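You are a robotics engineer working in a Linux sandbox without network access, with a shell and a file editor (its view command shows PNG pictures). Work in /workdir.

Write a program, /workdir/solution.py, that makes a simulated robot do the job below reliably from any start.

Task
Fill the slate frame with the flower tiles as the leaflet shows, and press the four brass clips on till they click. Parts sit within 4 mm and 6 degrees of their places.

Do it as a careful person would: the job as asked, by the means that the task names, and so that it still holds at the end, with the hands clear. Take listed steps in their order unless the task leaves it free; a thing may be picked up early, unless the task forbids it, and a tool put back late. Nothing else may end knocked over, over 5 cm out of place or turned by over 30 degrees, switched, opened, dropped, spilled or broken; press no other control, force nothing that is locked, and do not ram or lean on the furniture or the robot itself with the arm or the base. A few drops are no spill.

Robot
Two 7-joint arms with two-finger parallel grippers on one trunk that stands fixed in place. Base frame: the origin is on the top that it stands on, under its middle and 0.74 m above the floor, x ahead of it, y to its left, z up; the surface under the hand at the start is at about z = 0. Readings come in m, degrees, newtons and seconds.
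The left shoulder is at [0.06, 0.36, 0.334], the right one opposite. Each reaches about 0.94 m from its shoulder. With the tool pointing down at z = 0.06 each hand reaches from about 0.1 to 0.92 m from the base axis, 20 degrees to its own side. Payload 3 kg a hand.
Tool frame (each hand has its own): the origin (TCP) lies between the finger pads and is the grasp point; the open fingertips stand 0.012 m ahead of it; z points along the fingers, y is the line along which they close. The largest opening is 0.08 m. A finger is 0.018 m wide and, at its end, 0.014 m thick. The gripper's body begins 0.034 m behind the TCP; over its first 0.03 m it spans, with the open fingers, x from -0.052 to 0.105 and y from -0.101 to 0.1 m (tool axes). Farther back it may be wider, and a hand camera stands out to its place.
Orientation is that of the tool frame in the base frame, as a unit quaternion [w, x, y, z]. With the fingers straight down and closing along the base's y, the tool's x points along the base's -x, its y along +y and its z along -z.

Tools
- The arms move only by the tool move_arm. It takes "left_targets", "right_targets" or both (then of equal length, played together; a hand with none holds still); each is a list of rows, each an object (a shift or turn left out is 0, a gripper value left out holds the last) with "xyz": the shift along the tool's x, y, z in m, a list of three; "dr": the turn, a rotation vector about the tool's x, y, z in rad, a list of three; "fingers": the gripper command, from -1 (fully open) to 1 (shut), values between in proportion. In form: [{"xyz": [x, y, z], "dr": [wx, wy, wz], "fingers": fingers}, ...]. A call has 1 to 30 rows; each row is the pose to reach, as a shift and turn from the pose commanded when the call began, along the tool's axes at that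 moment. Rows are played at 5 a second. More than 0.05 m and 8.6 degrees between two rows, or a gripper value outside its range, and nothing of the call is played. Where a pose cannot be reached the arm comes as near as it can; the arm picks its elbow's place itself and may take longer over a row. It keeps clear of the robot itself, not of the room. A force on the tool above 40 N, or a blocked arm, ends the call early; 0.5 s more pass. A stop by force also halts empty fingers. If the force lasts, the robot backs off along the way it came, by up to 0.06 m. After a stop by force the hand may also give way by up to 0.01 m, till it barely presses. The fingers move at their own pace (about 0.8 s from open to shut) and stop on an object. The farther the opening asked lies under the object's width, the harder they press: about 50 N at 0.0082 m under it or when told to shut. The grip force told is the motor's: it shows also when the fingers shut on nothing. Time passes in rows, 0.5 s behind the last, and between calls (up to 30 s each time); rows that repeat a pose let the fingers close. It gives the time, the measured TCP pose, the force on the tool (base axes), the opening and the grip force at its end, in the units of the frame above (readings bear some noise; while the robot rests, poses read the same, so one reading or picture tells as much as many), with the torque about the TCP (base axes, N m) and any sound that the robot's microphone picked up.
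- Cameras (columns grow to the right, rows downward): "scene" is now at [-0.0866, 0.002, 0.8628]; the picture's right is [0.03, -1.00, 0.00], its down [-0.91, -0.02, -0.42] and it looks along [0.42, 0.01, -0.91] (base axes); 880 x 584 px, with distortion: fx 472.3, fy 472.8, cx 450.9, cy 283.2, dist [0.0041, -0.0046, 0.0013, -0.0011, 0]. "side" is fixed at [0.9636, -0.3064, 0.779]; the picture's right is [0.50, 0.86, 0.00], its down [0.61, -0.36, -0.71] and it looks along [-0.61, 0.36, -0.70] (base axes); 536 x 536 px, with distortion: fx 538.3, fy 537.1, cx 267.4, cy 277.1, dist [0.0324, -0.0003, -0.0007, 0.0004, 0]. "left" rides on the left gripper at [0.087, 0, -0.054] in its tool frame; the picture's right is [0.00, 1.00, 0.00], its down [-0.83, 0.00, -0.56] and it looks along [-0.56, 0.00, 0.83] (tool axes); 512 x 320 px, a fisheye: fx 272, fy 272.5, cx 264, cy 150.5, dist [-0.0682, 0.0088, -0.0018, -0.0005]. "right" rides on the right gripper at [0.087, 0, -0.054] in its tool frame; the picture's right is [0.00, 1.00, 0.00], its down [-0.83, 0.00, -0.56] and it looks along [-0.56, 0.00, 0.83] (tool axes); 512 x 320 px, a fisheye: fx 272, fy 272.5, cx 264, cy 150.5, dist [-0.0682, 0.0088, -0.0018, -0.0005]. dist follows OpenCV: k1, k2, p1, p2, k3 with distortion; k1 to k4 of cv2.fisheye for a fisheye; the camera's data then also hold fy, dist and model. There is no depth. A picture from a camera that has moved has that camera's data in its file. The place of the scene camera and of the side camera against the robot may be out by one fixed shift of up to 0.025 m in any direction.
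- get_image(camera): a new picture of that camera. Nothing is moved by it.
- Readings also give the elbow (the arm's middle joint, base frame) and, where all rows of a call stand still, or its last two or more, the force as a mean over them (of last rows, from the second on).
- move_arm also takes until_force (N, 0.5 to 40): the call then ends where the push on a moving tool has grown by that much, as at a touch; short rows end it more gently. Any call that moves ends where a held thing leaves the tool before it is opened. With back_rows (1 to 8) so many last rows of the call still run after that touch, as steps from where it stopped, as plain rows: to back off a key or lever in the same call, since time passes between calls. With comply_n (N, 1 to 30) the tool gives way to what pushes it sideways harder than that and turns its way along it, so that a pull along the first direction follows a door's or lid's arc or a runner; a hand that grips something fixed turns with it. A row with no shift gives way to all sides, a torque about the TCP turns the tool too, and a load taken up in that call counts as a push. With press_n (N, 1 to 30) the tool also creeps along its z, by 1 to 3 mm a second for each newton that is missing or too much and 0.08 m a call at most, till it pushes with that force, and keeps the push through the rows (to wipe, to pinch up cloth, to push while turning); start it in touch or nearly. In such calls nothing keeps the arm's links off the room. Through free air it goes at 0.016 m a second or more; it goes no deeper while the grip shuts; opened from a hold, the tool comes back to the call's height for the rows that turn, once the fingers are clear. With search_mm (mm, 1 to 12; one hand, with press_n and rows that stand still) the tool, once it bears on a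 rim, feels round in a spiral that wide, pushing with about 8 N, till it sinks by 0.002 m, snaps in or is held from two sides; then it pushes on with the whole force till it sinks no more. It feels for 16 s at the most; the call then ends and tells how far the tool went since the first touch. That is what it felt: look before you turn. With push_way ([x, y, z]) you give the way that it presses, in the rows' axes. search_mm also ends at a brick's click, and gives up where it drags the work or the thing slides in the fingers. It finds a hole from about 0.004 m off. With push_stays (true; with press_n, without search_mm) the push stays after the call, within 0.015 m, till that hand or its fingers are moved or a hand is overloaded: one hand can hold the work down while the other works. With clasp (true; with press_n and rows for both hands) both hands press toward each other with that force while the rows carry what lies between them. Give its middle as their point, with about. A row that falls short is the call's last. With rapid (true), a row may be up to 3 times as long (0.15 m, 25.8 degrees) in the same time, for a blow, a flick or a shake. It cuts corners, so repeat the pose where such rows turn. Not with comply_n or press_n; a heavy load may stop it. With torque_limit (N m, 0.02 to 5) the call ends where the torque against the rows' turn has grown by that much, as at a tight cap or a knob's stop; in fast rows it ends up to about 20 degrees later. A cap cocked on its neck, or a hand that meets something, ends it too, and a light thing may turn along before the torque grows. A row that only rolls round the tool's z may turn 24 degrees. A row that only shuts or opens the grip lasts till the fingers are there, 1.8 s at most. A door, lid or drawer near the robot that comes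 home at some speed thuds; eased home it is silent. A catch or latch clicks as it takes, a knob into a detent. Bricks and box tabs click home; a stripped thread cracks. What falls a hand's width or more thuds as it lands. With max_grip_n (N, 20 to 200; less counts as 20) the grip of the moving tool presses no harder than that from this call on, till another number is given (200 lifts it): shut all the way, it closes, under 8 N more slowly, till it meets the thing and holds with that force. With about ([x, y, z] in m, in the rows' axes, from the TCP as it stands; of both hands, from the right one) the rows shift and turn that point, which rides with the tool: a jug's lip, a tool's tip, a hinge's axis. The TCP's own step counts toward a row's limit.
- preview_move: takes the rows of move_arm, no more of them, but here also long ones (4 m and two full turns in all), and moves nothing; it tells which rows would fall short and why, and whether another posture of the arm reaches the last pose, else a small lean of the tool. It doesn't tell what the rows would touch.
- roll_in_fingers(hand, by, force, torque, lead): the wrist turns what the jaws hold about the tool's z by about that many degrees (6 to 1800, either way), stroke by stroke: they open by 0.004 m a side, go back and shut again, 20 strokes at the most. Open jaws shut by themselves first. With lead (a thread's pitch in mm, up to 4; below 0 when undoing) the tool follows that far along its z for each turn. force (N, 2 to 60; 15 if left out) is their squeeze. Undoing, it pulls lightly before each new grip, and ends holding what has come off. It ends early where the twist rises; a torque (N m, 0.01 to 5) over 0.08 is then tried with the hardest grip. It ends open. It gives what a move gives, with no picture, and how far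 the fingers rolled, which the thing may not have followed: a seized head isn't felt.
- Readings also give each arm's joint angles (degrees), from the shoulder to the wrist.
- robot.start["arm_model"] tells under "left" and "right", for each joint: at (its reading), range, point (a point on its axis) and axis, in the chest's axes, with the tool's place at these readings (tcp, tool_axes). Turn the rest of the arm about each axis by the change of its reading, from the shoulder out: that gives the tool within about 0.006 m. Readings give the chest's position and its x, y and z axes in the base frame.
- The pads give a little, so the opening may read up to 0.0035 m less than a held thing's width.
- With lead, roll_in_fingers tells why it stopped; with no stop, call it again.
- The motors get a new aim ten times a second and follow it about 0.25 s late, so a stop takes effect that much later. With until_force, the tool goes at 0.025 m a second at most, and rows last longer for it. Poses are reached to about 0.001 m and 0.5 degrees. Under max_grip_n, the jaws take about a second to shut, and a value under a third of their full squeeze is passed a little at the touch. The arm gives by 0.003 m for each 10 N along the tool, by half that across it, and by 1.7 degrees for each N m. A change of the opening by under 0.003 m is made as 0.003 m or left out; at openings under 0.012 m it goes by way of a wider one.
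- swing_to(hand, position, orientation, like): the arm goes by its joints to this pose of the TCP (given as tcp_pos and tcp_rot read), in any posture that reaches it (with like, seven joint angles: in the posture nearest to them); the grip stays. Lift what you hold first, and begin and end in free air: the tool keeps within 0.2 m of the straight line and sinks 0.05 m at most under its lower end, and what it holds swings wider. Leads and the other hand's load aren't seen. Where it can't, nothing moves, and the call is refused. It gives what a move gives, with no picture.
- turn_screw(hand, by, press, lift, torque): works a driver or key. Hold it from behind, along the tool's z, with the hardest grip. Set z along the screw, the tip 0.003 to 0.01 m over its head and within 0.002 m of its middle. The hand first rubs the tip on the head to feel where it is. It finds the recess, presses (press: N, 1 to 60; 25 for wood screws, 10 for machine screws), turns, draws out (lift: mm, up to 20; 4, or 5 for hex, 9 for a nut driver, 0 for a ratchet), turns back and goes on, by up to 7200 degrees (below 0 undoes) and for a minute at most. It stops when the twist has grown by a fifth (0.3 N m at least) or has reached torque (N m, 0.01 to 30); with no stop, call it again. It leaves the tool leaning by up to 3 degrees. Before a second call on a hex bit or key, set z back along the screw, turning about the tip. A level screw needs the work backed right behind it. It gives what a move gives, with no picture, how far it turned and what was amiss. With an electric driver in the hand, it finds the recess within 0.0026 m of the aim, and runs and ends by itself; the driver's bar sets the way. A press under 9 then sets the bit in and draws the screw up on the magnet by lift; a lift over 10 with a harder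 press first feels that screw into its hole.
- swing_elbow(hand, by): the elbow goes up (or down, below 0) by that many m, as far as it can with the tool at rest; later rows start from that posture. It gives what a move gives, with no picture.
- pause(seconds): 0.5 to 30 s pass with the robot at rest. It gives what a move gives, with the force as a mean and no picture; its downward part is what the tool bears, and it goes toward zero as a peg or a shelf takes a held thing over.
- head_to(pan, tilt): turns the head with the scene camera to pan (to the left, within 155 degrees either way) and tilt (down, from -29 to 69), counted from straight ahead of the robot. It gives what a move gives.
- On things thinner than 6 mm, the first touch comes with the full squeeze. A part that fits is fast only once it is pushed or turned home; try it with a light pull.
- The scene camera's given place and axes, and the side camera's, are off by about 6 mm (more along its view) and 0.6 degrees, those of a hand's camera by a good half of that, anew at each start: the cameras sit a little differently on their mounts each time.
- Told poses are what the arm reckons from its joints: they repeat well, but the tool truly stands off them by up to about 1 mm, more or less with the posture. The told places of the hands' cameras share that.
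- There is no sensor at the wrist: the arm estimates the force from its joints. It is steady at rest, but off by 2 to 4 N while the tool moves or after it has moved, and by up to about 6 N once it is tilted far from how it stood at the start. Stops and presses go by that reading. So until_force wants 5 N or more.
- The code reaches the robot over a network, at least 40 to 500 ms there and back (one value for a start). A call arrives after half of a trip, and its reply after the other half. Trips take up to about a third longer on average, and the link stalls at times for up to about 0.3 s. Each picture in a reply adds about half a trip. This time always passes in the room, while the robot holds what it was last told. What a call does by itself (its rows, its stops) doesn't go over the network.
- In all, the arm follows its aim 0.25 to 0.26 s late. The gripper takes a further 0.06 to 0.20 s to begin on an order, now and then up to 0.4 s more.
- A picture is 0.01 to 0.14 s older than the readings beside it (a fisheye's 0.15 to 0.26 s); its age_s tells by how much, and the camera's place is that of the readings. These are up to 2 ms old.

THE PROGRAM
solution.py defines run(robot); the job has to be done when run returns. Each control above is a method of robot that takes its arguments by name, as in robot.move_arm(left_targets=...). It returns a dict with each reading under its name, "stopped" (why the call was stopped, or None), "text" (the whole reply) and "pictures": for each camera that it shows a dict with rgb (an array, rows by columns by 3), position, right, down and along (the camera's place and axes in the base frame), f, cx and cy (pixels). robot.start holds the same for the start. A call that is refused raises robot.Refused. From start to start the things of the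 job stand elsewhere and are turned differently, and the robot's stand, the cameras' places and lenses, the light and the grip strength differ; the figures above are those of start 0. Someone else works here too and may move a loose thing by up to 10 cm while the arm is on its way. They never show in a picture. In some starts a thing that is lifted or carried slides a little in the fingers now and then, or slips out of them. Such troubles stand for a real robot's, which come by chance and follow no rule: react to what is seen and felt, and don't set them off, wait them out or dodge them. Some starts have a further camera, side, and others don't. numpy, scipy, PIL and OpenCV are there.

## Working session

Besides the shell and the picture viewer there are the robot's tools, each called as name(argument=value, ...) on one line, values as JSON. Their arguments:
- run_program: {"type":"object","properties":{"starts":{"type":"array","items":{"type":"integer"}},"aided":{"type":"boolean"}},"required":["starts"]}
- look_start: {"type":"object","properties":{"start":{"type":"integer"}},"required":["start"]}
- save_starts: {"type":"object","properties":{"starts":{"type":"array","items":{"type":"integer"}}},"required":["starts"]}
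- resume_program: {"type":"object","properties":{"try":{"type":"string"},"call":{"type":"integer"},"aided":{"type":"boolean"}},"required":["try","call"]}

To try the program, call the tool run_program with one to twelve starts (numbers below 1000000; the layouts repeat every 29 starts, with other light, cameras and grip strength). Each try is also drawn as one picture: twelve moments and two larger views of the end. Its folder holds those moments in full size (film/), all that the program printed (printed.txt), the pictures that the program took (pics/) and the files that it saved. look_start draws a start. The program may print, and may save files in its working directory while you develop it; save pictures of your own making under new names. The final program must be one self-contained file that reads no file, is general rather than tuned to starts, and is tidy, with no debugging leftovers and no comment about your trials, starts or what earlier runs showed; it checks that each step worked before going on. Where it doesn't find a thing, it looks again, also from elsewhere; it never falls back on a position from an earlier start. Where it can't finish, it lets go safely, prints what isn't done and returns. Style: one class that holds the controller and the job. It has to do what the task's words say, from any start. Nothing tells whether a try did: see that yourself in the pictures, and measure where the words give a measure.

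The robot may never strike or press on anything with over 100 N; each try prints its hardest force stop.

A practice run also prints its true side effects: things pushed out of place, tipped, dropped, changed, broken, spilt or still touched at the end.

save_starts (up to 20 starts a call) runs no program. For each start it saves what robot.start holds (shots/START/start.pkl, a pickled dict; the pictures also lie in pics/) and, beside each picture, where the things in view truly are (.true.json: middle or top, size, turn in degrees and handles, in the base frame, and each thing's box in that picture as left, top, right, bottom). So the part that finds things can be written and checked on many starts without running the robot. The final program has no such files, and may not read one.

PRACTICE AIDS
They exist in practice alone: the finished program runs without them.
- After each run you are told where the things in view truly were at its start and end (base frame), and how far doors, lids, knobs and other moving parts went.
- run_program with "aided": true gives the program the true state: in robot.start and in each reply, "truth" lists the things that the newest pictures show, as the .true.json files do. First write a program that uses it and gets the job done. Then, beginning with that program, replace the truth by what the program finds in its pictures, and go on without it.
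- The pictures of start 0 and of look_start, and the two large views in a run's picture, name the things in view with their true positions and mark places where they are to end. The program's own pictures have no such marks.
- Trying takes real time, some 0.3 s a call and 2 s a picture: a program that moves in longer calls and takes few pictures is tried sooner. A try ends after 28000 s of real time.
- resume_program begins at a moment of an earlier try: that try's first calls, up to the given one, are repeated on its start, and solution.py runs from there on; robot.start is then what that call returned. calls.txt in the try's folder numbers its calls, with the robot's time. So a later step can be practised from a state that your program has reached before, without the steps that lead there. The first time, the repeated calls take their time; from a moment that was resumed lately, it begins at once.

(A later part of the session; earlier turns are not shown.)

```bash
cd /workdir && cat src/f_job.py
```

```text
    # ------------------------------------------------------------------------------ planning

    def ease(self, hand, tool, obstacles, opening):
        """How much room the arm has at a tool pose and on the ways in and out; below zero if none."""
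        arm, room = self.arms[hand], .03
        for stop in [tool, backed(tool, HOVER)] + [lifted(tool)] * bool(tilt_of(tool) < 160):
            angles = posture(arm, stop)
            if angles is None:
                return -1.
            room = min(room, self.clearance(hand, angles, obstacles, opening), .08 * joint_room(arm, angles))
            if room < 0:
                break
        return room / (1 + .3 * angles[4] ** 2)

    def surroundings(self, hand, *names):
        """The obstacles that a hand meets when it handles some parts, with the other arm parked."""
        other = other_hand(hand)
        return self.obstacles(hand, names, posture(self.arms[other], self.parking(other)))

    def holds(self, name, place, ways, opening, without=()):
        """The ease of those ways (hand, yaw, lean) to hold a part at a place that leave room."""
        obstacles = {hand: self.surroundings(hand, name, *without) for hand in HANDS}
        eases = {way: self.ease(way[0], place @ grasp(name, *way[1:]), obstacles[way[0]], opening) for way in ways}
        return {way: ease for way, ease in eases.items() if ease > .002}

    def choose(self, name, eases, least=0.):
        """The easiest way that the robot can reach, shunning those near one that has failed."""
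        def merit(way):
            failures = sum(.5 + (abs((way[1] - yaw + 180) % 360 - 180) < 25)
                           for hand, yaw, _ in self.failed[name] if hand == way[0])
            return eases[way] * .5 ** failures / (1 + abs(way[2]) / 30)

        if max(map(merit, eases), default=0) <= least:
            return None
        for way in sorted(eases, key=merit, reverse=True)[:50]:
            self.take_turn(way[0])
            if self.can_reach(way[0], self.parts[name] @ grasp(name, *way[1:])):
                return way
        return None

    def goal(self, name):
        if name in CELLS:
            return self.parts["frame"] @ pose([*KNOBS[name], FLOOR])
        return self.parts["frame"] @ pose([*PINS[CLIPS.index(name)], RIM])

    def direct_ways(self, name, place, at_goal):
        """The ways to take a part from a place that also serve at its goal, and leave room enough."""
        if name in CLIPS:
            eases = self.holds(name, place, product({way[0] for way in at_goal}, YAWS, [0]), CLIP_GRIP.approach)
        else:
            eases = self.holds(name, place, at_goal, TILE_GRIP.approach)
            eases = {way: 1.5 / (1 / ease + 1 / at_goal[way]) for way, ease in eases.items()}
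        return {way: ease for way, ease in eases.items() if ease > .004}

    def goal_ways(self, name):
        """The ease of the ways to hold a part at its goal."""
        ways, opening = list(product(HANDS, YAWS, [0])), grip_of(name).release
        eases = self.holds(name, self.goal(name), ways, opening)
        if eases:
            return eases
        if not self.holds(name, self.goal(name), ways, opening, without=self.missing()):
            self.extra_room += max(0., -self.shortfall(self.parts["frame"])) + .01
            self.ready = False
        raise Setback("no hand has room at the frame")

    def plan(self, name, at_goal):
        """A way to take a part: one that also serves at its goal, or else one that leans as little as will do."""
        place, eases = self.parts[name], {}
        way = is_flat(place) and self.choose(name, self.direct_ways(name, place, at_goal), .002)
        for leans in LEANS:
            if not way:
                eases.update(self.holds(name, place, product(HANDS, YAWS, leans), grip_of(name).approach))
                way = self.choose(name, eases, .005 * (leans is not LEANS[-1]))
        if not way:
            del self.parts[name]
            raise Setback("no hand has room to take it")
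        return way

    def free_spot(self, grip, at_goal):
        """A pose on the board to set the load down at with a grip, so that it can be taken anew for its goal."""
        hand, name = self.load.hand, self.load.name
        frame, foot = self.parts["frame"], self.leaflet[0, 3]
        spots = np.array(list(product(foot - np.arange(.06, .29, .02), frame[1, 3] + np.arange(-.3, .31, .02))))
        things = np.vstack([part_balls(kind_of(other), place) for other, place in self.parts.items()])
        room = (cdist(spots, things[:, :2]) - things[:, 3]).min(1) - np.linalg.norm(OUTLINES[kind_of(name)], axis=1).max()
        room[outside(OUTLINES["frame"], apply(inverse(frame), at_height(spots, 0.))) < 0] = -1
        unsure = (np.linalg.norm(spots - self.load.origin[:2, 3], axis=1) < .06) * (not is_flat(self.load.origin))
        obstacles = self.obstacles(hand)
        for i in np.argsort(.04 * np.abs(spots[:, 1]) + .02 * unsure - np.minimum(room, .025))[:60]:
            if room[i] < .004:
                continue
            places = [level([*spots[i], BOARD_TOP], yaw) for yaw in YAWS[::2]]
            eases = [self.ease(hand, place @ grip, obstacles, grip_of(name).release) for place in places]
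            for j in np.argsort(eases)[::-1][:4]:
                if (eases[j] > .006 and self.direct_ways(name, places[j], at_goal)
                        and self.can_reach(hand, places[j] @ grip)):
                    return places[j]
        raise Setback("no free spot was found on the board")

    # ------------------------------------------------------------------------------ handling

    def find_again(self, name, views):
        """Bring a part's place up to date from close pictures."""
        last = self.parts[name]
        found = self.settled(views, name, last)
        if len(views) == 1 or found.support < .7:
            found = max([found, *self.recognise(views[-1], name)],
                        key=lambda result: result.support + .08 * (result is found))
        if found.support < .5:
            del self.parts[name]
            raise Setback("it isn't where it was")
        self.parts[name] = found.pose
        if apart(last, found.pose) > .015:
            raise Setback("it lies otherwise than was thought")

    def take(self, name, hand, grip):
        """Grasp a part."""
        self.set_fingers(hand, grip_of(name).approach)
        self.travel(hand, backed(self.parts[name] @ grip, HOVER))
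        views = []
        for back in (.032, 0):
            views.append(self.look(hand))
            self.find_again(name, views)
            tool = self.parts[name] @ grip
            if (np.linalg.norm(difference(self.aims[hand], tool)[3:]) > .3
                    or self.ease(hand, tool, self.obstacles(hand, [name]), self.opening(hand)) < -.001):
                raise Setback("it lies otherwise than was thought")
            self.move(hand, backed(tool, back), .005, until_force=TOUCH + 3)
            if np.linalg.norm(difference(self.tool(hand), backed(tool, back))[:3]) > .003:
                raise Setback("the fingers didn't get to it")
        self.set_fingers(hand, 0.)
        narrowest, widest = grip_of(name).widths
        if not (narrowest < self.opening(hand) < widest and self.is_squeezing(hand)):
            raise Setback("the grasp missed")
        place = self.parts.pop(name)
        held = inverse(self.tool(hand)) @ place
        held[1, 3] -= apply(held, UP * grip_of(name).height)[1]
        self.load = SimpleNamespace(name=name, hand=hand, held=held, width=self.opening(hand), origin=place,
                                    clings=False, clicked=False)
        seen, support = self.measure_load(self.look(hand), (.0015, .001, 0, 0, 0, .04), (8, 4, 2, 2))
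        if support > .45:
            self.load.held = seen

    def is_fast(self):
        """Whether the load holds on to the frame against a light pull."""
        hand, start = self.load.hand, self.tool(self.load.hand)
        if outside(OUTLINES["frame"], (inverse(self.parts["frame"]) @ start)[:3, 3]) > 0:
            return False
        self.move(hand, raised(start, .0035), .001)
        rise = self.tool(hand)[2, 3] - start[2, 3]
        self.move(hand, start, .002)
        return rise < .0015

    def check_grip(self):
        if self.load and (self.opening(self.load.hand) < self.load.width / 2 or not self.is_squeezing(self.load.hand)):
            self.load = None
            raise Setback("it slipped out of the fingers")

    def measure_load(self, view, spread, reaches):
        """How the load sits in the hand by a picture, and how well that is supported."""
        self.check_grip()
        found = fit([view], kind_of(self.load.name), view.tool @ self.load.held,
                    np.multiply(spread, [1] * 3 + [self.load.name in CELLS] * 3), reaches, pivot=view.tool)
        return inverse(view.tool) @ found.pose, found.support

    def watch_load(self, view):
        """Follow the load if it has slid in the fingers, as long as it still hangs level."""
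        held, support = self.measure_load(view, (.0005, .0005, .001, 0, .01, .01), (4, 2, 2))
        if support < .8:
            slid = self.measure_load(view, (.0015, .0007, .001, .04, .04, .04), (14, 8, 4, 2))
            if slid[1] > support + .15:
                held, support = slid
        if support < .45:
            raise Setback("it can't be made out in the fingers")
        self.load.held = held
        if 180 - tilt_of(held) > 4:
            raise Setback("it has tipped in the fingers")

    def let_go(self):
        """Open the fingers and lift them off the load, then shut them to feel whether it has come along."""
        load, hand, opening = self.load, self.load.hand, grip_of(self.load.name).release
        place = self.tool(hand) @ load.held
        self.set_fingers(hand, opening)
        if load.clings:
            self.move(hand, raised(self.aims[hand], -.01), .002, until_force=TOUCH + 6)
            self.set_fingers(hand, opening + .016)
        self.move(hand, backed(self.aims[hand], HOVER), .01)
        self.set_fingers(hand, 0.)
        if self.opening(hand) > .005:
            load.clings, load.width = True, self.opening(hand)
            raise Setback("it clings to a finger")
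        self.load, self.parts[load.name] = None, place

    def set_down(self, way, at_goal):
        """Put the load on a free spot of the board."""
        hand, name = self.load.hand, self.load.name
        self.lift(hand)
        self.check_grip()
        grip = grasp(name, way[1], np.clip(way[2], -24, 52))
        spot = self.free_spot(grip, at_goal)
        self.travel(hand, lifted(spot @ grip, self.load_balls(hand)))
        self.check_grip()
        self.move(hand, raised(spot @ grip, .025), .006, until_force=TOUCH)
        self.move(hand, raised(spot @ grip, -.006), .004, until_force=TOUCH)
        self.let_go()
        self.parts[name] = spot

    def turned_goal(self, yaw):
        return self.goal(self.load.name) @ level((0, 0, 0), yaw)

    def insert(self):
        """Put the load in its cell or on its pin."""
        hand, name, yaw = self.load.hand, self.load.name, 0
        self.lift(hand)
        self.check_grip()
        if name in CLIPS:
            obstacles = self.obstacles(hand)
            yaw = max(YAWS, key=lambda yaw: self.ease(
                hand, self.turned_goal(yaw) @ inverse(self.load.held), obstacles, CLIP_GRIP.release))
        goal = self.turned_goal(yaw)
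        self.travel(hand, raised(goal, CARRY_HEIGHT - goal[2, 3]) @ inverse(self.load.held))
        for high in (True, False):
            view = self.look(hand)
            self.check_grip()
            if high:
                self.watch_load(view)
            self.follow_frame(view)
            self.move(hand, raised(self.turned_goal(yaw), .013) @ inverse(self.load.held), .005, until_force=TOUCH)
        self.sink(self.turned_goal(yaw))
        if name in CLIPS:
            self.press_home(hand)

    def sink(self, goal):
        """Lower the load into its goal; where it is held up, press it, and then feel round for the way in."""
        hand, name = self.load.hand, self.load.name
        self.move(hand, raised(goal, -.006) @ inverse(self.load.held), .003, until_force=TOUCH)
        for options in ({"press_n": 14}, {"press_n": 10, "search_mm": 4}, None):
            self.check_grip()
            offset = (self.tool(hand) @ self.load.held - goal)[:3, 3]
            self.robot.say("gap", name, (offset * 1e3).round(1), offset[2])
            if offset[2] < (.002 if name in CELLS else .003) + .0015 * (options is None):
                break
            if options is None:
                raise Setback("it didn't go in")
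            self.play(hand, [{}] * 5, **options)
        if name in CELLS and np.hypot(*offset[:2]) > .003:
            self.move(hand, pose([*-offset[:2], .0005]) @ self.aims[hand], .001, until_force=6)

    def press_home(self, hand):
        """Push the clip in the hand ever harder, till it clicks."""
        for _ in range(12):
            if self.load.clicked or self.move(hand, backed(self.aims[hand], -.002), .001)["stopped"]:
                break
        self.check_grip()
        if not (self.load.clicked or self.is_fast()):
            raise Setback("it didn't click")

    def is_seated(self, name, views, play=.0032):
        """Whether pictures show a tile lying flat in its cell; if they show it well, its place is noted."""
        cell = CELLS[name]
        beside = (cell + np.roll(cell, -1, 0)) / 2 + .005 * side_normals(cell)
        hemmed = [i for i, point in enumerate(beside)
                  if all(outside(CELLS[other], point) > 0 for other in self.missing(TILE_ORDER))]
        spread = np.multiply((.002, .002, .002, .04, .04, .03), (1, 1, *[len(views) > 1] * 3, 1))
        found = fit(views, name, self.goal(name), spread, others=self.others(name), hemmed=hemmed)
        off = difference(self.goal(name), found.pose)
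        self.robot.say("seat" if len(views) == 1 else "check", name, round(found.support, 2), (off * ([1e3] * 3 + [57.3] * 3)).round(1))
        if found.support > .6:
            self.parts[name] = found.pose
        return found.support > .6 and np.hypot(*off[:2]) < play and off[2] < .0028 and np.linalg.norm(off[3:]) < .087

    # ------------------------------------------------------------------------------ the frame

    def shortfall(self, frame):
        """By how much a frame's place is too near to an arm's foot, or so near the board's edge that it may tip."""
        pins = apply(frame, at_height(PINS, RIM))
        goals = apply(frame, at_height([*PINS, *KNOBS.values()], RIM))
        feet = [arm.points[0, :2] for arm in self.arms.values()]
        return self.extra_room + max(ELBOW_ROOM - cdist(goals[:, :2], feet).min(),
                                     self.leaflet[0, 3] - BOARD_DEPTH - (frame[0, 3] + 3 * pins[:, 0].min()) / 4)

    def pulls(self):
        """Straight pulls that bring the frame to a good place, the least first: a pin's number and the frame's end pose."""
        start, found = self.parts["frame"], []
        loose = [place[:3, 3] for name, place in self.parts.items() if name not in ("frame", *self.fitted)]
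        for (number, pin), shift in product(enumerate(PINS), circle(.004, 24)):
            end = start
            for steps in range(50 * (shift @ start[:2, :2] @ pin > 0)):
                end = dragged(end, pin, shift)
                if apply(end, at_height(OUTLINES["frame"], 0.))[:, 0].max() > self.leaflet[0, 3] - .03:
                    break
                if self.shortfall(end) < -.006:
                    shoved = sum(max(0., .035 - outside(OUTLINES["frame"], apply(inverse(end), spot))) for spot in loose)
                    found.append((.004 * steps + .1 * abs(difference(start, end)[5]) + shoved, number, end))
                    break
        return [pull[1:] for pull in sorted(found, key=lambda pull: pull[0])]

    def plan_pull(self):
        """A hand, the tool's pose at a pin or at the clip on it, and its pose at the end of the pull."""
        frame, opening = self.parts["frame"], CLIP_GRIP.approach
        for number, end in self.pulls()[:25]:
            name, grip, options = CLIPS[number], pose([*PINS[number], RIM + CLIP_GRIP.height]), []
            for hand in HANDS:
                here, there = (self.surroundings(hand, *names) for names in ([name], ["frame", *self.fitted]))
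                for yaw in YAWS[::2]:
                    tools = [pose((place @ grip)[:3, 3], pointing(yaw)) for place in (frame, end)]
                    ease = min(self.ease(hand, tools[0], here, opening), self.ease(hand, tools[1], there, opening))
                    across = abs(tools[0][:3, 1] @ (tools[1] - tools[0])[:3, 3]) / apart(*tools)
                    options += [(min(ease, .003) * (1 + across) + ease / 100, hand, tools)] * bool(ease > .001)
            if options:
                _, hand, tools = max(options, key=lambda option: option[0])
                return hand, *(raised(tool, -.0025 * (name not in self.fitted)) for tool in tools)
        raise Setback("it can't be pulled to a better place")

    def pull_frame(self):
        """Take the frame by a pin and slide it to where both the hands and the frame have room."""
        self.drags += 1
        hand, start, end = self.plan_pull()
        frame = self.parts["frame"]
        self.take_turn(hand)
        self.set_fingers(hand, CLIP_GRIP.approach)
        self.travel(hand, raised(start, HOVER))
        self.follow_frame(self.look(hand))
        start = self.parts["frame"] @ inverse(frame) @ start
        self.move(hand, raised(start, .02), .005, until_force=TOUCH)
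        self.move(hand, start, .002, until_force=TOUCH + 3)
        self.set_fingers(hand, 0.)
        if not .002 < self.opening(hand) < CLIP_GRIP.widths[1]:
            raise Setback("the grasp missed the pin")
        self.move(hand, end, .0025, until_force=32)
        self.set_fingers(hand, CLIP_GRIP.approach)
        self.lift(hand)

    def prepare(self):
        """Find the frame, learn the cameras on it, get it to a good place and find the parts."""
        self.survey(["frame", *self.missing(TILE_ORDER)])
        if "frame" not in self.parts:
            raise Setback("it wasn't found")
        self.place_frame(self.parts["frame"])
        views = [view for hand in HANDS for view in self.calibrate(hand)]
        frame = self.parts["frame"]
        if self.shortfall(frame) > .005 and self.drags < 6:
            return self.pull_frame()
        evidence = np.mean([fleck_contrast(view, frame) for view in views])
        self.robot.say("flecks", evidence, yaw_of(frame))
        if evidence + .02 * frame[0, 1] < 0 and not self.fitted:
            self.frame_axis = -self.frame_axis
            self.place_frame(frame)
        self.survey(self.missing())
        self.ready = True

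    # ------------------------------------------------------------------------------ the job

    def missing(self, names=TILE_ORDER + CLIPS):
        return [name for name in names if name not in self.fitted]

    def note_fitted(self, name):
        self.parts[name] = self.goal(name)
        self.fitted += self.missing([name])

    def fit_part(self, name):
        """One go at bringing a part to its goal, or to a spot from where the next go can."""
        if name not in self.parts:
            self.survey(self.missing())
        if name not in self.parts:
            self.goes[name] += 2
            raise Setback("it wasn't found")
        at_goal = self.goal_ways(name)
        way = hand, yaw, lean = self.plan(name, at_goal)
        self.robot.say("plan", name, way)
        self.failed[name].append(way)
        self.take(name, hand, grasp(name, yaw, lean))
        self.failed[name].clear()
        if not self.is_fast():
            serves = way in at_goal or name in CLIPS and lean == 0 and any(hand == other[0] for other in at_goal)
            if not (serves and is_flat(self.load.origin)):
                return self.set_down(way, at_goal)
            try:
                self.insert()
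            except Setback as setback:
                if not self.load:
                    raise
                self.note_setback(name, setback)
                return self.set_down(way, at_goal)
        self.finish(name, hand)

    def finish(self, name, hand):
        """Let go of a part in the frame, and check that it is in its place."""
        if name in CLIPS and apart(self.tool(hand), self.goal(name)) < .008:
            self.fitted.append(name)
        self.let_go()
        if name in CELLS:
            view = self.look(hand)
            self.follow_frame(view)
        if not (self.is_seated(name, [view]) if name in CELLS else name in self.fitted):
            raise Setback("it isn't in its place")
        self.note_fitted(name)
        self.in_doubt = name in CELLS and not self.missing(TILE_ORDER)

    def inspect(self):
        """Look at the frame from all round, and see which tiles are in their cells."""
        hand = HANDS[int(self.parts["frame"][1, 3] < 0)]
        self.set_fingers(hand, FULL_OPENING)
        views = self.circle_frame(hand)
        if not views:
            raise Setback("the frame can't be looked at")
        self.follow_frame(views[-1])
        pins = [pin for pin, clip in zip(PINS, CLIPS) if clip in self.fitted]
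        inside = [name for name in TILE_ORDER if name in self.parts and apart(self.parts[name], self.goal(name)) < .01]
        for name in inside:
            if any(outside(CELLS[name], pin) < BRIM_RADIUS for pin in pins):
                continue
            believed = self.parts[name]
            if self.is_seated(name, views, .0045 if len(inside) == len(CELLS) else .0032):
                self.note_fitted(name)
                continue
            print(f"{name}: it isn't in its place")
            self.fitted = [other for other in self.fitted if other != name]
            if self.parts[name] is believed:
                del self.parts[name]
        self.in_doubt = False

    def get_clear(self):
        """Let go of everything without dropping it, and lift both hands."""
        for _ in range(4):
            if self.load:
                hand = self.load.hand
                self.move(hand, raised(self.aims[hand], -self.aims[hand][2, 3]), .004, until_force=TOUCH)
                with suppress(Setback):
                    self.let_go()
        self.load = None
        for hand in HANDS:
            if self.tool(hand)[2, 3] < CARRY_HEIGHT + TILE_GRIP.height - .01:
                if self.opening(hand) > .002:
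                    self.set_fingers(hand, max(self.opening(hand) + .01 * self.is_squeezing(hand), CLIP_GRIP.release))
                self.move(hand, backed(self.aims[hand], .03), .01)
                self.lift(hand)

    def note_setback(self, label, setback):
        print(f"{label}: {setback}")
        self.in_doubt = True

    def attempt(self, label, step, *arguments):
        """Have a go at a step, and get clear if it fails."""
        self.goes[label] += 1
        try:
            step(*arguments)
        except (Setback, self.robot.Refused, np.linalg.LinAlgError) as setback:
            self.note_setback(label, setback)
            self.get_clear()

    def next_step(self):
        """What to do next, as a label, a method and its arguments; None at the end."""
        if not self.ready:
            return "frame", self.prepare
        if self.in_doubt and self.fitted and self.goes["inspection"] < GOES_IN_ALL:
            return "inspection", self.inspect
        name = min(self.missing(TILE_ORDER) or self.missing(), default=None,
                   key=lambda name: self.goes[name] // GOES_IN_A_ROW)
        return name and (name, self.fit_part, name)

    def run(self):
        for hand in HANDS:
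            self.move(hand, raised(self.tool(hand), max(0, .34 - self.tool(hand)[2, 3])), .04)
        while (step := self.next_step()) and self.goes[step[0]] < GOES_IN_ALL:
            self.attempt(*step)
        for hand in 2 * HANDS:
            self.attempt(f"{hand} arm", self.park, hand)
        print("Not done: " + ", ".join(self.missing()) if self.missing() else "All tiles and clips are fitted.")


def run(robot):
    TileFitter(robot).run()
```

```bash
cd /workdir && cat src/a_head.py src/c_arm.py
```

```text
"""Fill the slate frame with the eight flower tiles and press the four brass clips on.

Poses are 4 x 4 matrices in the base frame. A part's own origin lies on its underside: under the
knob of a tile, under the middle of a clip or of the frame. Lengths are in metres.
"""
from collections import Counter, defaultdict
from contextlib import suppress
from itertools import islice, product
from types import SimpleNamespace

import cv2
import numpy as np
from numpy.linalg import inv as inverse
from scipy.spatial.distance import cdist
from scipy.spatial.transform import Rotation

HANDS = ("left", "right")

# The leaflet's view from above: where the joints between the tiles meet, in the frame's axes.
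TOP_NODES = [(-.112, .056), (-.063, .056), (.008, .056), (.050, .056), (.112, .056)]
MID_NODES = [(-.112, -.009), (-.049, .008), (-.006, -.008), (.063, .007), (.112, -.002)]
LOW_NODES = [(-.112, -.056), (-.064, -.056), (.011, -.056), (.049, -.056), (.112, -.056)]
ROWS = ((("red", "teal", "orange", "purple"), MID_NODES, TOP_NODES),
        (("green", "yellow", "blue", "pink"), LOW_NODES, MID_NODES))
CELLS = {name: np.array([low[i], low[i + 1], top[i + 1], top[i]])
         for names, low, top in ROWS for i, name in enumerate(names)}
TILE_ORDER = ("teal", "red", "purple", "orange", "yellow", "green", "pink", "blue")
PINS = np.array([(-.056, .064), (.056, .064), (-.056, -.064), (.056, -.064)])
CLIPS = tuple(f"clip {number}" for number in range(1, len(PINS) + 1))
# Dark flecks of the slate's floor, which tell the frame's two ends apart.
FLECKS = .001 * np.array([(-9, 30), (85, -1), (-28, -27), (-84, 16), (-11, 10), (-28, -10),
                          (-68, 9), (4, 0), (33, 15), (28, 0), (76, 30), (-25, 8)])

FRAME_HALF, RECESS_HALF = np.array([.134, .080]), np.array([.112, .056])
FLOOR, RIM, PIN_TOP, PIN_RADIUS, FRICTION_RADIUS = .016, .024, .033, .003, .085
TILE_PLAY, TILE_THICK, TILE_HEIGHT = .00045, .008, .032
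KNOB_RADIUS, FLOWER_RADIUS = .009, .014
BRIM_RADIUS, BRIM_THICK, HAT_RADIUS, CLIP_HEIGHT = .015, .003, .008, .016

# The corners of each part's outer wall as (outward, up), and the edge points to take per side.
SECTIONS = {"frame": (np.array([(0, 0), (0, RIM - .0004), (-.0004, RIM)]), 44),
            "pin": (np.array([(0, RIM), (0, PIN_TOP - .0014), (-.001, PIN_TOP)]), 1),
            "tile": (np.array([(-.002, 0), (0, .002), (0, TILE_THICK - .001), (-.001, TILE_THICK)]), 24),
            "clip": (np.array([(0, 0), (0, BRIM_THICK)]), 2)}
# Discs as (radius, height) that make up what stands on a part.
GRIPS = {"frame": [],
         "tile": [(KNOB_RADIUS, z) for z in (.008, .012, .016, .020)]
         + [(FLOWER_RADIUS, z) for z in (.023, .027, .031)],
         "clip": [(HAT_RADIUS, z) for z in (.004, .008, .012, CLIP_HEIGHT)]}

# Each surface's log(R/G), log(G/B) less the wood's, from washed out by glare to full.
TINTS = {"wood": ((-.02, -.08), (.04, .07)), "grey": ((-.16, -.28), (-.13, -.23)),
         "red": ((.45, -.24), (.72, -.20)), "pink": ((.02, -.26), (.20, -.20)),
         "orange": ((.30, .03), (.47, .42)), "yellow": ((.04, .24), (.14, .62)),
         "teal": ((-.60, -.27), (-1.03, -.25)), "green": ((-.30, -.11), (-.42, -.05)),
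         "blue": ((-.35, -.48), (-.57, -.62)), "purple": ((.03, -.55), (.15, -.73))}
TINTS["clip"], USUAL_WOOD = TINTS["yellow"], np.array([.22, .33])

# The board reaches at least BOARD_DEPTH from the leaflet's foot toward the robot.
BOARD_TOP, BOARD_DEPTH, MAP_HEIGHT, LEAFLET_SLOPE = .012, .345, .02, .7
SURFACES = (0., BOARD_TOP, BOARD_TOP + FLOOR, BOARD_TOP + RIM)
# Nearer than this to an arm's foot, neither hand can work upright.
ELBOW_ROOM = .195
# The camera post as capsules (end, end, radius).
POST = (((0, 0, 0), (0, 0, .03), .052), ((0, 0, .085), (.048, 0, .085), .03), ((0, 0, .1), (-.087, 0, .86), .025))

FULL_OPENING, FINGER_TIP = .080, .012
# How the parts are taken: the grasp point's height, the width in the grip, and the openings to
# approach and to let go.
TILE_GRIP = SimpleNamespace(height=.024, widths=(.016, .032), approach=.044, release=.036)
CLIP_GRIP = SimpleNamespace(height=.0165, widths=(.012, .019), approach=.029, release=.025)
YAWS = range(0, 360, 15)
LEANS = ((0, 12, -12), (24, -24), (36, -36, 44), (50, 55, 58, 61, 64, 67, 70))
HOVER, CARRY_HEIGHT, TOUCH = .065, .072, 9
# So many goes at a part before the next ones get their turn, and so many at any step in all.
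GOES_IN_A_ROW, GOES_IN_ALL = 7, 21
SWELL, NOISE, GRAZE, ARM_ERROR = .6, 1.2, .3, .0004
UP = np.array([0., 0., 1.])


# ---------------------------------------------------------------------------------- geometry

def turn(vector):
    """The rotation matrix of a rotation vector."""
    return cv2.Rodrigues(np.asarray(vector, float))[0]


def pose(position=(0, 0, 0), rotation=None):
    result = np.eye(4)
    result[:3, 3] = position
    if rotation is not None:
        result[:3, :3] = rotation
    return result


def level(position, yaw=0.):
    """An upright pose, turned by yaw degrees."""
    return pose(position, turn(UP * np.radians(yaw)))


def pointing(yaw, lean=0.):
    """The tool's axes: fingers down, camera facing yaw, fingertips leaning toward the camera."""
    return turn(UP * np.radians(yaw)) @ turn([0, np.radians(lean), 0]) @ np.diag([-1., 1., -1.])


def raised(start, height):
    return pose(UP * height) @ start


def backed(tool, distance):
    return tool @ pose(-UP * distance)


def apply(transform, points):
    return np.asarray(points) @ transform[:3, :3].T + transform[:3, 3]


def nudged(start, step):
    """A pose after a shift and a turn (six numbers) in its own axes."""
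    return start @ pose(step[:3], turn(step[3:]))


def difference(start, end):
    """The six numbers that nudge start to end."""
    change = inverse(start) @ end
    return np.r_[change[:3, 3], Rotation.from_matrix(change[:3, :3]).as_rotvec()]


def yaw_of(transform):
    return np.degrees(np.arctan2(transform[1, 0], transform[0, 0]))


def heading(tool):
    """The yaw that a hand's camera faces."""
    return np.degrees(np.arctan2(-tool[0, 1], tool[1, 1]))


def tilt_of(transform):
    return np.degrees(np.arccos(np.clip(transform[2, 2], -1, 1)))


def is_flat(place):
    return tilt_of(place) < .01


def apart(a, b):
    """The horizontal distance between two poses."""
    return np.linalg.norm(a[:2, 3] - b[:2, 3])


def side_normals(polygon):
    """The outward normals of a counter-clockwise polygon's sides."""
    sides = np.roll(polygon, -1, 0) - polygon
    return np.c_[sides[:, 1], -sides[:, 0]] / np.linalg.norm(sides, axis=1)[:, None]


def shrunk(polygon, by):
    normals = side_normals(polygon)
    levels = (normals * polygon).sum(1) - by
    return np.array([np.linalg.solve(normals[[i - 1, i]], levels[[i - 1, i]])
                     for i in range(len(polygon))])


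def outside(polygon, points):
    """How far points lie outside a convex polygon; below zero inside."""
    normals = side_normals(polygon)
    return (np.asarray(points)[..., :2] @ normals.T - (normals * polygon).sum(1)).max(-1)


def rectangle(half):
    return half * np.array([(-1, -1), (1, -1), (1, 1), (-1, 1)])


def circle(radius, count):
    angles = np.arange(count) * 2 * np.pi / count
    return radius * np.c_[np.cos(angles), np.sin(angles)]


def at_height(points, z):
    return np.c_[points, np.full(len(points), z)]


def centroid(polygon):
    moments = cv2.moments(polygon.astype(np.float32))
    return np.array([moments["m10"], moments["m01"]]) / moments["m00"]


def segment_distance(points, start, end):
    way = np.subtract(end, start)
    share = np.clip((points - start) @ way / (way @ way), 0, 1)
    return np.linalg.norm(points - start - share[:, None] * way, axis=1)


def dragged(frame, pin, shift):
    """The frame's pose after one of its pins is pulled a short way; the frame trails behind the pin."""
    lever = frame[:2, :2] @ pin
    angle = np.linalg.det([lever, shift]) / (lever @ lever + FRICTION_RADIUS ** 2)
    return level([*(frame[:2, 3] + lever + shift), BOARD_TOP], yaw_of(frame) + np.degrees(angle)) @ pose([*-pin, 0])


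def kind_of(name):
    return name.split()[0]


def grip_of(name):
    return TILE_GRIP if name in CELLS else CLIP_GRIP


def grasp(name, yaw, lean):
    """The tool's pose in a part's axes. Leaning far, it takes the part with the tips of its fingers."""
    return backed(pose(UP * grip_of(name).height, pointing(yaw, lean)), .006 * (lean > 40))


def lifted(tool, load=()):
    """Where a tool goes to have its fingers and the balls of its load above everything on the board."""
    tool = backed(tool, .04 * np.hypot(*tool[:2, 2]))
    lowest = min([tool[2, 3] - TILE_GRIP.height] + [apply(tool, ball[:3])[2] - ball[3] for ball in load])
    return raised(tool, max(0., CARRY_HEIGHT - lowest))


KNOBS = {name: centroid(cell) for name, cell in CELLS.items()}
OUTLINES = {name: shrunk(cell, TILE_PLAY) - KNOBS[name] for name, cell in CELLS.items()}
OUTLINES["frame"] = rectangle(FRAME_HALF)
OUTLINES["clip"] = circle(BRIM_RADIUS, 24)


# ---------------------------------------------------------------------------------- the arms

def make_arm(model, chest):
    axes = np.array(model["axis"])
    return SimpleNamespace(rest=np.radians(model["at"]), limits=np.radians(model["range"]),
                           points=np.array(model["point"]) + chest,
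                           axes=axes / np.linalg.norm(axes, axis=1)[:, None],
                           tool=pose(np.array(model["tcp"]) + chest, np.array(model["tool_axes"]).T))


def forward(arm, angles):
    """The tool's pose, and a point and the direction of each joint's axis."""
    rotation, shift, points, axes = np.eye(3), np.zeros(3), [], []
    for point, axis, change in zip(arm.points, arm.axes, angles - arm.rest):
        points.append(rotation @ point + shift)
        axes.append(rotation @ axis)
        rotation = rotation @ turn(axis * change)
        shift = points[-1] - rotation @ point
    return pose(shift, rotation) @ arm.tool, np.array(points), np.array(axes)


def posture(arm, target):
    """Joint angles that reach a tool pose with the elbow up and the arm little twisted, or None."""
    way = target[:2, 3] - arm.points[0, :2]
    angles = np.radians([0., 10, 0, 130, 0, 40, 0])
    angles[0] = np.arctan2(way[1], way[0]) * arm.axes[0, 2]
    roll = np.radians(yaw_of(inverse(forward(arm, angles)[0]) @ target)) * (arm.axes[6] @ arm.tool[:3, 2])
    middle = arm.limits[6].mean()
    angles[6] = (roll - middle + np.pi) % (2 * np.pi) - np.pi + middle
    twists = [2, 4]
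    for _ in range(25):
        tool, points, axes = forward(arm, angles)
        error = np.r_[target[:3, 3] - tool[:3, 3],
                      .3 * cv2.Rodrigues(target[:3, :3] @ tool[:3, :3].T)[0].ravel()]
        left, values, right = np.linalg.svd(np.vstack([np.cross(axes, tool[:3, 3] - points).T, .3 * axes.T]))
        step = right[:6].T @ (values / (values ** 2 + 1e-5) * (error @ left))
        idle = right[6]
        step -= idle * (idle[twists] @ (angles + step)[twists]) / (idle[twists] @ idle[twists] + .02)
        if np.linalg.norm(error) < 3e-4 and np.abs(step).max() < .02:
            return angles if joint_room(arm, angles) > .03 else None
        angles = angles + step * min(1, .4 / np.abs(step).max())
    return None


def joint_room(arm, angles):
    return min((angles - arm.limits[:, 0]).min(), (arm.limits[:, 1] - angles).min())


def links(arm, angles):
    """The tool's pose and the arm's links as capsules (end, end, radius), from the wrist inward."""
    tool, points, axes = forward(arm, angles)
    shoulder, elbow, wrist = points[0], points[3], points[4]
    return tool, [(*apply(tool, [(0, 0, -.11), (0, 0, -.24)]), .055), (wrist, points[6], .06),
                  (elbow, wrist, .075), (elbow - .06 * axes[3], elbow + .06 * axes[3], .065),
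                  (shoulder, elbow, .07), (shoulder - .065 * axes[1], shoulder + .065 * axes[1], .062),
                  *foot_of(arm)]


def foot_of(arm):
    foot = arm.points[0] * [1, 1, 0]
    return [(foot, foot + .25 * UP, .06), (foot, foot + .03 * UP, .07)]


def other_hand(hand):
    return HANDS[1 - HANDS.index(hand)]


def gripper_blocks(opening):
    """The gripper as boxes (least corner, greatest corner) in the tool's axes; the fingers come last."""
    half = opening / 2
    blocks = [((-.023, -.103, -.06), (.023, .103, -.034)), ((-.032, -.107, -.125), (.032, .107, -.06)),
              ((-.054, -.019, -.084), (0, .019, -.043)), ((0, -.017, -.105), (.116, .017, -.048))]
    for side in (-1, 1):
        for x, thick, back, front in ((.011, .026, -.034, -.014), (.009, .019, -.014, 0), (.009, .014, 0, FINGER_TIP)):
            near, far = sorted((side * half, side * (half + thick)))
            blocks.append(((-x, near, back), (x, far, front)))
    return np.array(blocks)


def balls(start, end, radius, spacing=.02):
    """A capsule as rows of x, y, z and radius."""
    count = int(np.linalg.norm(np.subtract(end, start)) / spacing) + 2
    return np.c_[np.linspace(start, end, count), np.full(count, radius)]


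def part_balls(name, place):
    """A part as rows of x, y, z and radius."""
    if name == "clip":
        local = np.array([(0, 0, .008, .011), (0, 0, -.003, BRIM_RADIUS)])
    elif name == "frame":
        rim = at_height(rectangle(FRAME_HALF - .006), RIM - .006)
        local = np.vstack([balls(rim[i - 1], rim[i], .007, .008) for i in range(4)]
                          + [(*pin, PIN_TOP - .003, .004) for pin in PINS])
    else:
        rim = at_height(shrunk(OUTLINES[name], .004), .004)
        local = np.vstack([balls(rim[i - 1], rim[i], .005, .01) for i in range(4)]
                          + [(0, 0, TILE_HEIGHT - .011, FLOWER_RADIUS)])
    return np.c_[apply(place, local[:, :3]), local[:, 3]]


def block_distance(blocks, points):
    """Each point's distance from the nearest of some boxes."""
    beyond = np.maximum(blocks[:, :1] - points, points - blocks[:, 1:])
    return np.linalg.norm(np.maximum(beyond, 0), axis=2).min(0)
```

```bash
cd /workdir && cat src/d_control.py src/e_look.py
```

```text
class Setback(Exception):
    """A step didn't work; the job looks again and tries anew."""


class TileFitter:
    """Drives the two arms and does the job."""

    def __init__(self, robot):
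        self.robot = robot
        self.readings = dict(robot.start)
        chest = np.array(robot.start["chest position"])
        self.arms = {hand: make_arm(robot.start["arm_model"][hand], chest) for hand in HANDS}
        self.told_mounts = {hand: inverse(self.tool(hand)) @ camera_pose(robot.start["pictures"][hand])
                            for hand in HANDS}
        self.mount_errors = {hand: np.zeros(6) for hand in HANDS}
        self.aims = {hand: self.tool(hand) for hand in HANDS}
        self.woods = {}
        self.leaflet = level((.52, 0, 0))
        self.parts = {}
        self.fitted = []
        self.load = None
        self.failed = defaultdict(list)
        self.frame_axis = np.zeros(3)
        self.extra_room = 0.
        self.drags = 0
        self.goes = Counter()
        self.ready = self.in_doubt = False

    # ------------------------------------------------------------------------------ readings

    def tool(self, hand):
        w, x, y, z = self.readings[hand + "_tcp_rot"]
        return pose(self.readings[hand + "_tcp_pos"], Rotation.from_quat([x, y, z, w]).as_matrix())

    def angles(self, hand):
        return np.radians(self.readings[hand + "_joint angles"])

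    def opening(self, hand):
        return self.readings[hand + "_grip_width"]

    def is_squeezing(self, hand):
        return self.readings[hand + "_grasp_force"] > 5

    def look(self, hand):
        picture = self.robot.get_image(camera=hand)["pictures"][hand]
        return make_view(hand, picture, self.told_mounts[hand], self.mount_errors[hand], self.opening(hand))

    # ------------------------------------------------------------------------------ moves

    def play(self, hand, rows, **options):
        reply = self.robot.move_arm(**{hand + "_targets": rows}, **options)
        self.readings.update(reply)
        if self.load and reply.get("heard") in ("snap", "click"):
            self.load.clicked = True
        if reply["stopped"] or "press_n" in options:
            self.aims[hand] = self.tool(hand)
        return reply

    def move(self, hand, target, pace=.02, **options):
        """A short straight move, pace metres a row."""
        step, self.aims[hand] = difference(self.aims[hand], target), target
        count = int(np.clip(np.ceil(max(np.linalg.norm(step[:3]) / pace, np.linalg.norm(step[3:]) / .1)), 1, 30))
        rows = [{"xyz": list(step[:3] * i / count), "dr": list(step[3:] * i / count)}
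                for i in range(1, count + 1)]
        return self.play(hand, rows, **options)

    def set_fingers(self, hand, opening, **options):
        self.play(hand, [{"fingers": 1 - 2 * opening / FULL_OPENING}] * 3, **options)

    def swing_leg(self, hand, target, angles):
        """Go to a pose by the joints; tell whether the robot took the way."""
        x, y, z, w = Rotation.from_matrix(target[:3, :3]).as_quat()
        try:
            self.readings.update(self.robot.swing_to(hand=hand, position=list(target[:3, 3]),
                                                     orientation=[w, x, y, z], like=list(np.degrees(angles))))
        except self.robot.Refused:
            return False
        return True

    def swing(self, hand, target, angles, splits=5):
        """Like swing_leg, in legs so straight that the robot doesn't choose a way of its own."""
        middle = (self.angles(hand) + angles) / 2
        halfway = forward(self.arms[hand], middle)[0]
        bulge = np.linalg.norm((halfway - (self.tool(hand) + target) / 2)[:3, 3])
        if bulge > .13 or not self.swing_leg(hand, target, angles):
            if np.abs(angles - middle).max() > .12:
                return (splits > 0 and self.swing(hand, halfway, middle, splits - 1)
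                        and self.swing(hand, target, angles, splits - 1))
            if not self.can_reach(hand, target, straight=True):
                return False
            self.move(hand, target)
        self.aims[hand] = target
        if np.linalg.norm(self.tool(hand)[:3, 3] - target[:3, 3]) > .004:
            self.aims[hand] = self.tool(hand)
            self.check_grip()
            raise Setback("the arm was stopped on its way")
        return True

    # ------------------------------------------------------------------------------ room to move

    def obstacles(self, hand, without=(), other_angles=None):
        """The post, the other arm and the parts as balls."""
        other = other_hand(hand)
        tool, capsules = links(self.arms[other], self.angles(other) if other_angles is None else other_angles)
        capsules += [(*apply(tool, [(x, -.07, -.07), (x, .07, -.07)]), .06) for x in (0, .06)]
        return np.vstack([balls(start, end, radius + .045) for start, end, radius in capsules]
                         + [balls(*capsule) for capsule in [*POST, *foot_of(self.arms[hand])]]
                         + [part_balls(kind_of(name), place) for name, place in self.parts.items()
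                            if name not in without])

    def load_balls(self, hand):
        """What a hand holds, as balls in the tool's axes."""
        return part_balls(kind_of(self.load.name), self.load.held) if self.load and self.load.hand == hand else ()

    def clearance(self, hand, angles, obstacles, opening, load=()):
        """How near the arm, and the balls of a load in the tool's axes, come to anything."""
        tool, capsules = links(self.arms[hand], angles)
        centres, radii = obstacles[:, :3], obstacles[:, 3]
        blocks = gripper_blocks(opening)
        local = apply(inverse(tool), centres)
        gaps = [(block_distance(blocks, local) - radii).min()]
        gaps += [(segment_distance(centres, start, end) - radii).min() - radius
                 for start, end, radius in capsules[:2]]
        far = np.linalg.norm(centres[:, :2] - self.arms[hand].points[0, :2], axis=1) > .1
        gaps += [(segment_distance(centres[far], start, end) - radii[far]).min() - radius
                 for start, end, radius in capsules[2:4]]
        corners = apply(tool, np.array([list(product(*block.T)) for block in blocks]))
        gaps.append(corners[:-6, :, 2].min() - BOARD_TOP)
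        rounded = [np.c_[corners.reshape(-1, 3), np.zeros(8 * len(blocks))], balls(*capsules[0], 1.)]
        if len(load):
            gaps.append((cdist(load[:, :3], local) - load[:, 3:] - radii).min())
            rounded.append(np.c_[apply(tool, load[:, :3]), load[:, 3]])
        rounded = np.vstack(rounded)
        x, _, z = apply(inverse(self.leaflet), rounded[:, :3]).T
        gaps.append(((LEAFLET_SLOPE * z - x) / np.hypot(1, LEAFLET_SLOPE) - rounded[:, 3]).min())
        return min(gaps)

    def detours(self, hand, start, target):
        """Lists of stops between two tool poses, the shortest first."""
        foot = self.arms[hand].points[0] * [1, 1, 0]
        yield []
        for rise in (.025, .06, .12):
            yield [raised(start, rise)]
            yield [raised(target, rise)]
            yield [raised(start, rise), raised(target, rise)]
        for y, rise in product((0., .5 * foot[1]), (0., .06, .14)):
            yaws = np.unique([heading(start), heading(target)])
            for middle in (pose((.38, y, .22), pointing(yaw)) for yaw in yaws):
                yield [raised(start, rise), middle, raised(target, rise)] if rise else [middle]
        for radius, rise in product((.36, .43, .3), (.03, .1, .2)):
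            stops = []
            for end in (start, target):
                way = (end[:3, 3] - foot) * [1, 1, 0]
                stops.append(pose(foot + radius * way / np.linalg.norm(way) + UP * (end[2, 3] + rise),
                                  pointing(heading(end))))
            yield stops[:1]
            yield stops[1:]
            yield stops
            yield [raised(start, rise), *stops, raised(target, rise)]

    def clear_ways(self, hand, target):
        """Ways to a tool pose that keep clear of everything known, each a list of poses with their postures."""
        arm, opening, obstacles = self.arms[hand], self.opening(hand), self.obstacles(hand)
        load = self.load_balls(hand)

        def room(angles):
            return self.clearance(hand, angles, obstacles, opening, load)

        first, last = self.angles(hand), posture(arm, target)
        if last is None:
            raise Setback("a pose is out of reach")
        needed = min(.015, .7 * room(first), .7 * room(last), room(first) - .001)
        lowest = min(self.tool(hand)[2, 3], target[2, 3]) - .012
        for stops in self.detours(hand, self.tool(hand), target):
            postures = [first] + [posture(arm, stop) for stop in stops] + [last]
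            if any(angles is None for angles in postures):
                continue
            way = [angles for a, b in zip(postures, postures[1:])
                   for angles in np.linspace(a, b, int(np.abs(b - a)[:4].max() / .04 + np.abs(b - a).max() / .2) + 3)]
            if all(room(angles) >= needed and forward(arm, angles)[0][2, 3] > lowest for angles in way):
                yield list(zip([*stops, target], postures[1:]))

    def travel(self, hand, target):
        """Swing the arm to a tool pose by the first clear way that the robot takes."""
        for refused in (0, 1, 2, 4, 7, 11):
            way = next(islice(self.clear_ways(hand, target), refused, None), None)
            if way is None:
                break
            if all(self.swing(hand, *leg) for leg in way):
                return
        raise Setback("no clear way was found")

    def can_reach(self, hand, target, straight=False):
        """Whether the robot itself finds a clear posture for a tool pose, or a straight way there."""
        step = difference(self.aims[hand], target)
        text = self.robot.preview_move(**{hand + "_targets": [{"xyz": list(step[:3]), "dr": list(step[3:])}]})["text"]
        return "every row is in reach" in text or not straight and "another posture of the arm reaches" in text

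    def lift(self, hand):
        self.move(hand, lifted(self.aims[hand], self.load_balls(hand)), .008)

    def parking(self, hand):
        """A pose out to the side, where the arm's shoulder is turned edge on to the frame."""
        foot = self.arms[hand].points[0] * [1, 1, 0]
        yaw = 130 * np.sign(foot[1])
        return pose(apply(level(foot, yaw), [.41, 0, .26]), pointing(yaw))

    def park(self, hand):
        if np.linalg.norm(difference(self.tool(hand), self.parking(hand))) > .05:
            self.travel(hand, self.parking(hand))

    def take_turn(self, hand):
        """Get the other arm out of this one's way."""
        self.park(other_hand(hand))

    # ------------------------------------------------------------------------------ looking

    def gaze(self, hand, targets):
        """A picture from the first of some tool poses that the arm gets to, as a list of one or none."""
        for target in targets:
            angles = posture(self.arms[hand], target)
            if angles is None or self.clearance(hand, angles, self.obstacles(hand), self.opening(hand),
                                                self.load_balls(hand)) < .015:
                continue
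            try:
                self.travel(hand, target)
            except Setback:
                continue
            return [self.look(hand)]
        return []

    def others(self, name):
        """The tiles and clips that may hide some of a part."""
        found = [(kind_of(other), place) for other, place in self.parts.items() if other not in (name, "frame")]
        if self.load and self.load.name != name:
            found.append((kind_of(self.load.name), self.tool(self.load.hand) @ self.load.held))
        return found

    def settled(self, views, name, guess):
        """A part's fit from a rough guess. If it seems to lie flat, it is put on the nearest surface."""
        kind = kind_of(name)
        others = [(other, place) for other, place in self.others(name) if .025 < apart(place, guess) < .2]
        spread = {"frame": (.01, .01, .003, .05, .05, .05), "clip": (.006, .006, .008, 0, 0, 0)}.get(
            kind, (.006, .006, .008, .15, .15, .1))
        found = fit(views, kind, guess, spread, (9, 5, 3, 2), others)
        height = min(SURFACES, key=lambda z: abs(z - found.pose[2, 3]))
        if tilt_of(found.pose) < (3 if kind == "frame" else 7):
            eye, origin = views[-1].camera[:3, 3], found.pose[:3, 3]
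            upright = level(eye + (origin - eye) * (eye[2] - height) / (eye[2] - origin[2]), yaw_of(found.pose))
            flat = fit(views, kind, upright, np.multiply(spread, (1, 1, 0, 0, 0, 1)), (4, 2, 2), others)
            if flat.support > found.support - .2:
                return flat
        return found

    def mapped(self, view):
        """A picture's top view and the masks of the surfaces in it."""
        if not hasattr(view, "flat"):
            view.flat = top_view(view)
            if view.hand not in self.woods:
                self.woods[view.hand] = wood_tint(view.flat)
            view.masks = surfaces(view.flat, self.woods[view.hand])
        return view.flat, view.masks

    def recognise(self, view, name):
        """What a picture shows that is shaped and coloured like a part, as fits with a merit."""
        found = []
        for poses in sightings(*self.mapped(view), kind_of(name))[:6 if kind_of(name) == "clip" else 3]:
            x, y, _ = poses[0][0][:3, 3]
            if not (.08 < x < self.leaflet[0, 3] + .01 and abs(y) < .7):
                continue
            for guess, misfit in poses:
                if misfit < min(poses[0][1] + .0007, .006):
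                    result = self.settled([view], name, guess)
                    result.merit = result.support - 100 * misfit - .2 * slant(view, guess)
                    result.eye = view.camera[:3, 3]
                    found += [result] * bool(result.support > .5 and self.is_new(name, result))
        return sorted(found, key=lambda result: -result.merit)

    def overview(self, hand, shift):
        """Pictures straight down on this hand's half of the board."""
        self.take_turn(hand)
        self.set_fingers(hand, 0.)
        side, views = np.sign(self.arms[hand].points[0, 1]), []
        for y in (.39, .13):
            views += self.gaze(hand, [pose((x + shift[0], side * y + shift[1], .3), pointing(0, 32)) for x in (.37, .41)])
        return views[::-1]

    def survey(self, names):
        """Find parts on the board, looking from other places too while some are missing."""
        views = []
        for shift in ((0, 0), (-.04, .08), (.03, -.08)):
            views += [view for hand in HANDS for view in self.overview(hand, shift)]
            feet = [x for view in views for x in leaflet_foot(*self.mapped(view))]
            if len(feet) > 50:
                self.leaflet = level((np.median(feet), 0, 0))
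            self.parts = {name: place for name, place in self.parts.items() if name not in names}
            seen = {kind: sorted((found for view in views for found in self.recognise(view, kind)),
                                 key=lambda found: -found.merit) for kind in {kind_of(name) for name in names}}
            for name in names:
                for found in seen[kind_of(name)]:
                    near = sorted((view for view in views if slant(view, found.pose) < 1.1),
                                  key=lambda view: -slant(view, found.pose))
                    if near and self.is_new(name, found):
                        found.pose = self.settled(near, name, found.pose).pose
                    if self.is_new(name, found):
                        self.parts[name] = found.pose
                        break
            if all(name in self.parts for name in names):
                break
        self.pair_clips()

    def is_new(self, name, found):
        """Whether the line of sight to a sighting misses all the other tiles and clips that are known."""
        beyond = 2 * found.pose[:3, 3] - found.eye
        return name == "frame" or all(
            segment_distance(apply(place, np.outer((0, grip_of(other).height), UP)), found.eye, beyond).min() > .017
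            for other, place in self.others(name))

    def pair_clips(self):
        """Name the loose clips after the free pins, the nearest pairs first."""
        names = self.missing(CLIPS) if "frame" in self.parts else []
        loose = {name: self.parts.pop(name) for name in names if name in self.parts}
        for name, old in sorted(product(names, loose), key=lambda pair: apart(self.goal(pair[0]), loose[pair[1]])):
            if name not in self.parts and old in loose:
                self.parts[name] = loose.pop(old)

    def circle_frame(self, hand):
        """Pictures of the frame from all the sides that the hand can turn to."""
        self.take_turn(hand)
        centre, foot = self.parts["frame"][:3, 3], self.arms[hand].points[0]
        bearing, views = np.arctan2(centre[1] - foot[1], centre[0] - foot[0]), []
        for offset in (-80, -10, 60, 130, 185):
            yaw = bearing - np.radians(offset) * np.sign(foot[1])
            views += self.gaze(hand, [
                pose(centre + turn(UP * yaw) @ [.02, 0, 0] + turn(UP * bearing) @ [out, 0, height],
                     pointing(np.degrees(yaw), lean))
                for height, out, lean in product((.15, .19), (0, .05, -.05), (10, 25))])
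        return views

    def calibrate(self, hand):
        """Learn how the camera sits on the hand from pictures of the frame, and return them."""
        views = self.circle_frame(hand)
        frame = self.parts["frame"]
        frame = pose([*frame[:2, 3], BOARD_TOP], frame[:3, :3])
        found = fit(views, "frame", frame, (.01, .01, .0005, .05, .05, .05), (14, 8, 4, 2.5, 2.5),
                    self.others("frame"), mount_spread=(.004,) * 3 + (.008,) * 3)
        if len(views) < 3 or found.support < .45:
            raise Setback("the frame wasn't seen well enough")
        self.mount_errors[hand] = difference(pose(), nudged(nudged(pose(), self.mount_errors[hand]), found.mount))
        self.place_frame(found.pose)
        for view in views:
            view.camera = nudged(view.camera, found.mount)
        return views

    def place_frame(self, frame):
        """Note where the frame is, the same way round as before; what is fitted to it goes with it."""
        self.parts["frame"] = frame @ level((0, 0, 0), 180 * (frame[:3, 0] @ self.frame_axis < 0))
        self.frame_axis = self.parts["frame"][:3, 0]
        self.parts.update({name: self.goal(name) for name in self.fitted})

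    def follow_frame(self, view):
        """Bring the frame's place up to date from a close picture, or else look for it from above."""
        last = self.parts["frame"]
        for reaches, scale, needed in (((5, 3, 2, 2), 1, .65), ((20, 12, 6, 3, 2), 4, .75)):
            found = fit([view], "frame", last, (.002 * scale, .002 * scale, 0, 0, 0, .01 * scale),
                        reaches, self.others("frame"))
            if found.support > needed:
                self.place_frame(found.pose)
                return
        self.ready = False
        self.lift(view.hand)
        for above in self.gaze(view.hand, [pose((x, last[1, 3], .3), pointing(0, 32)) for x in (.37, .41)]):
            for found in self.recognise(above, "frame")[:1]:
                self.place_frame(found.pose)
        raise Setback("the frame isn't where it was")
```

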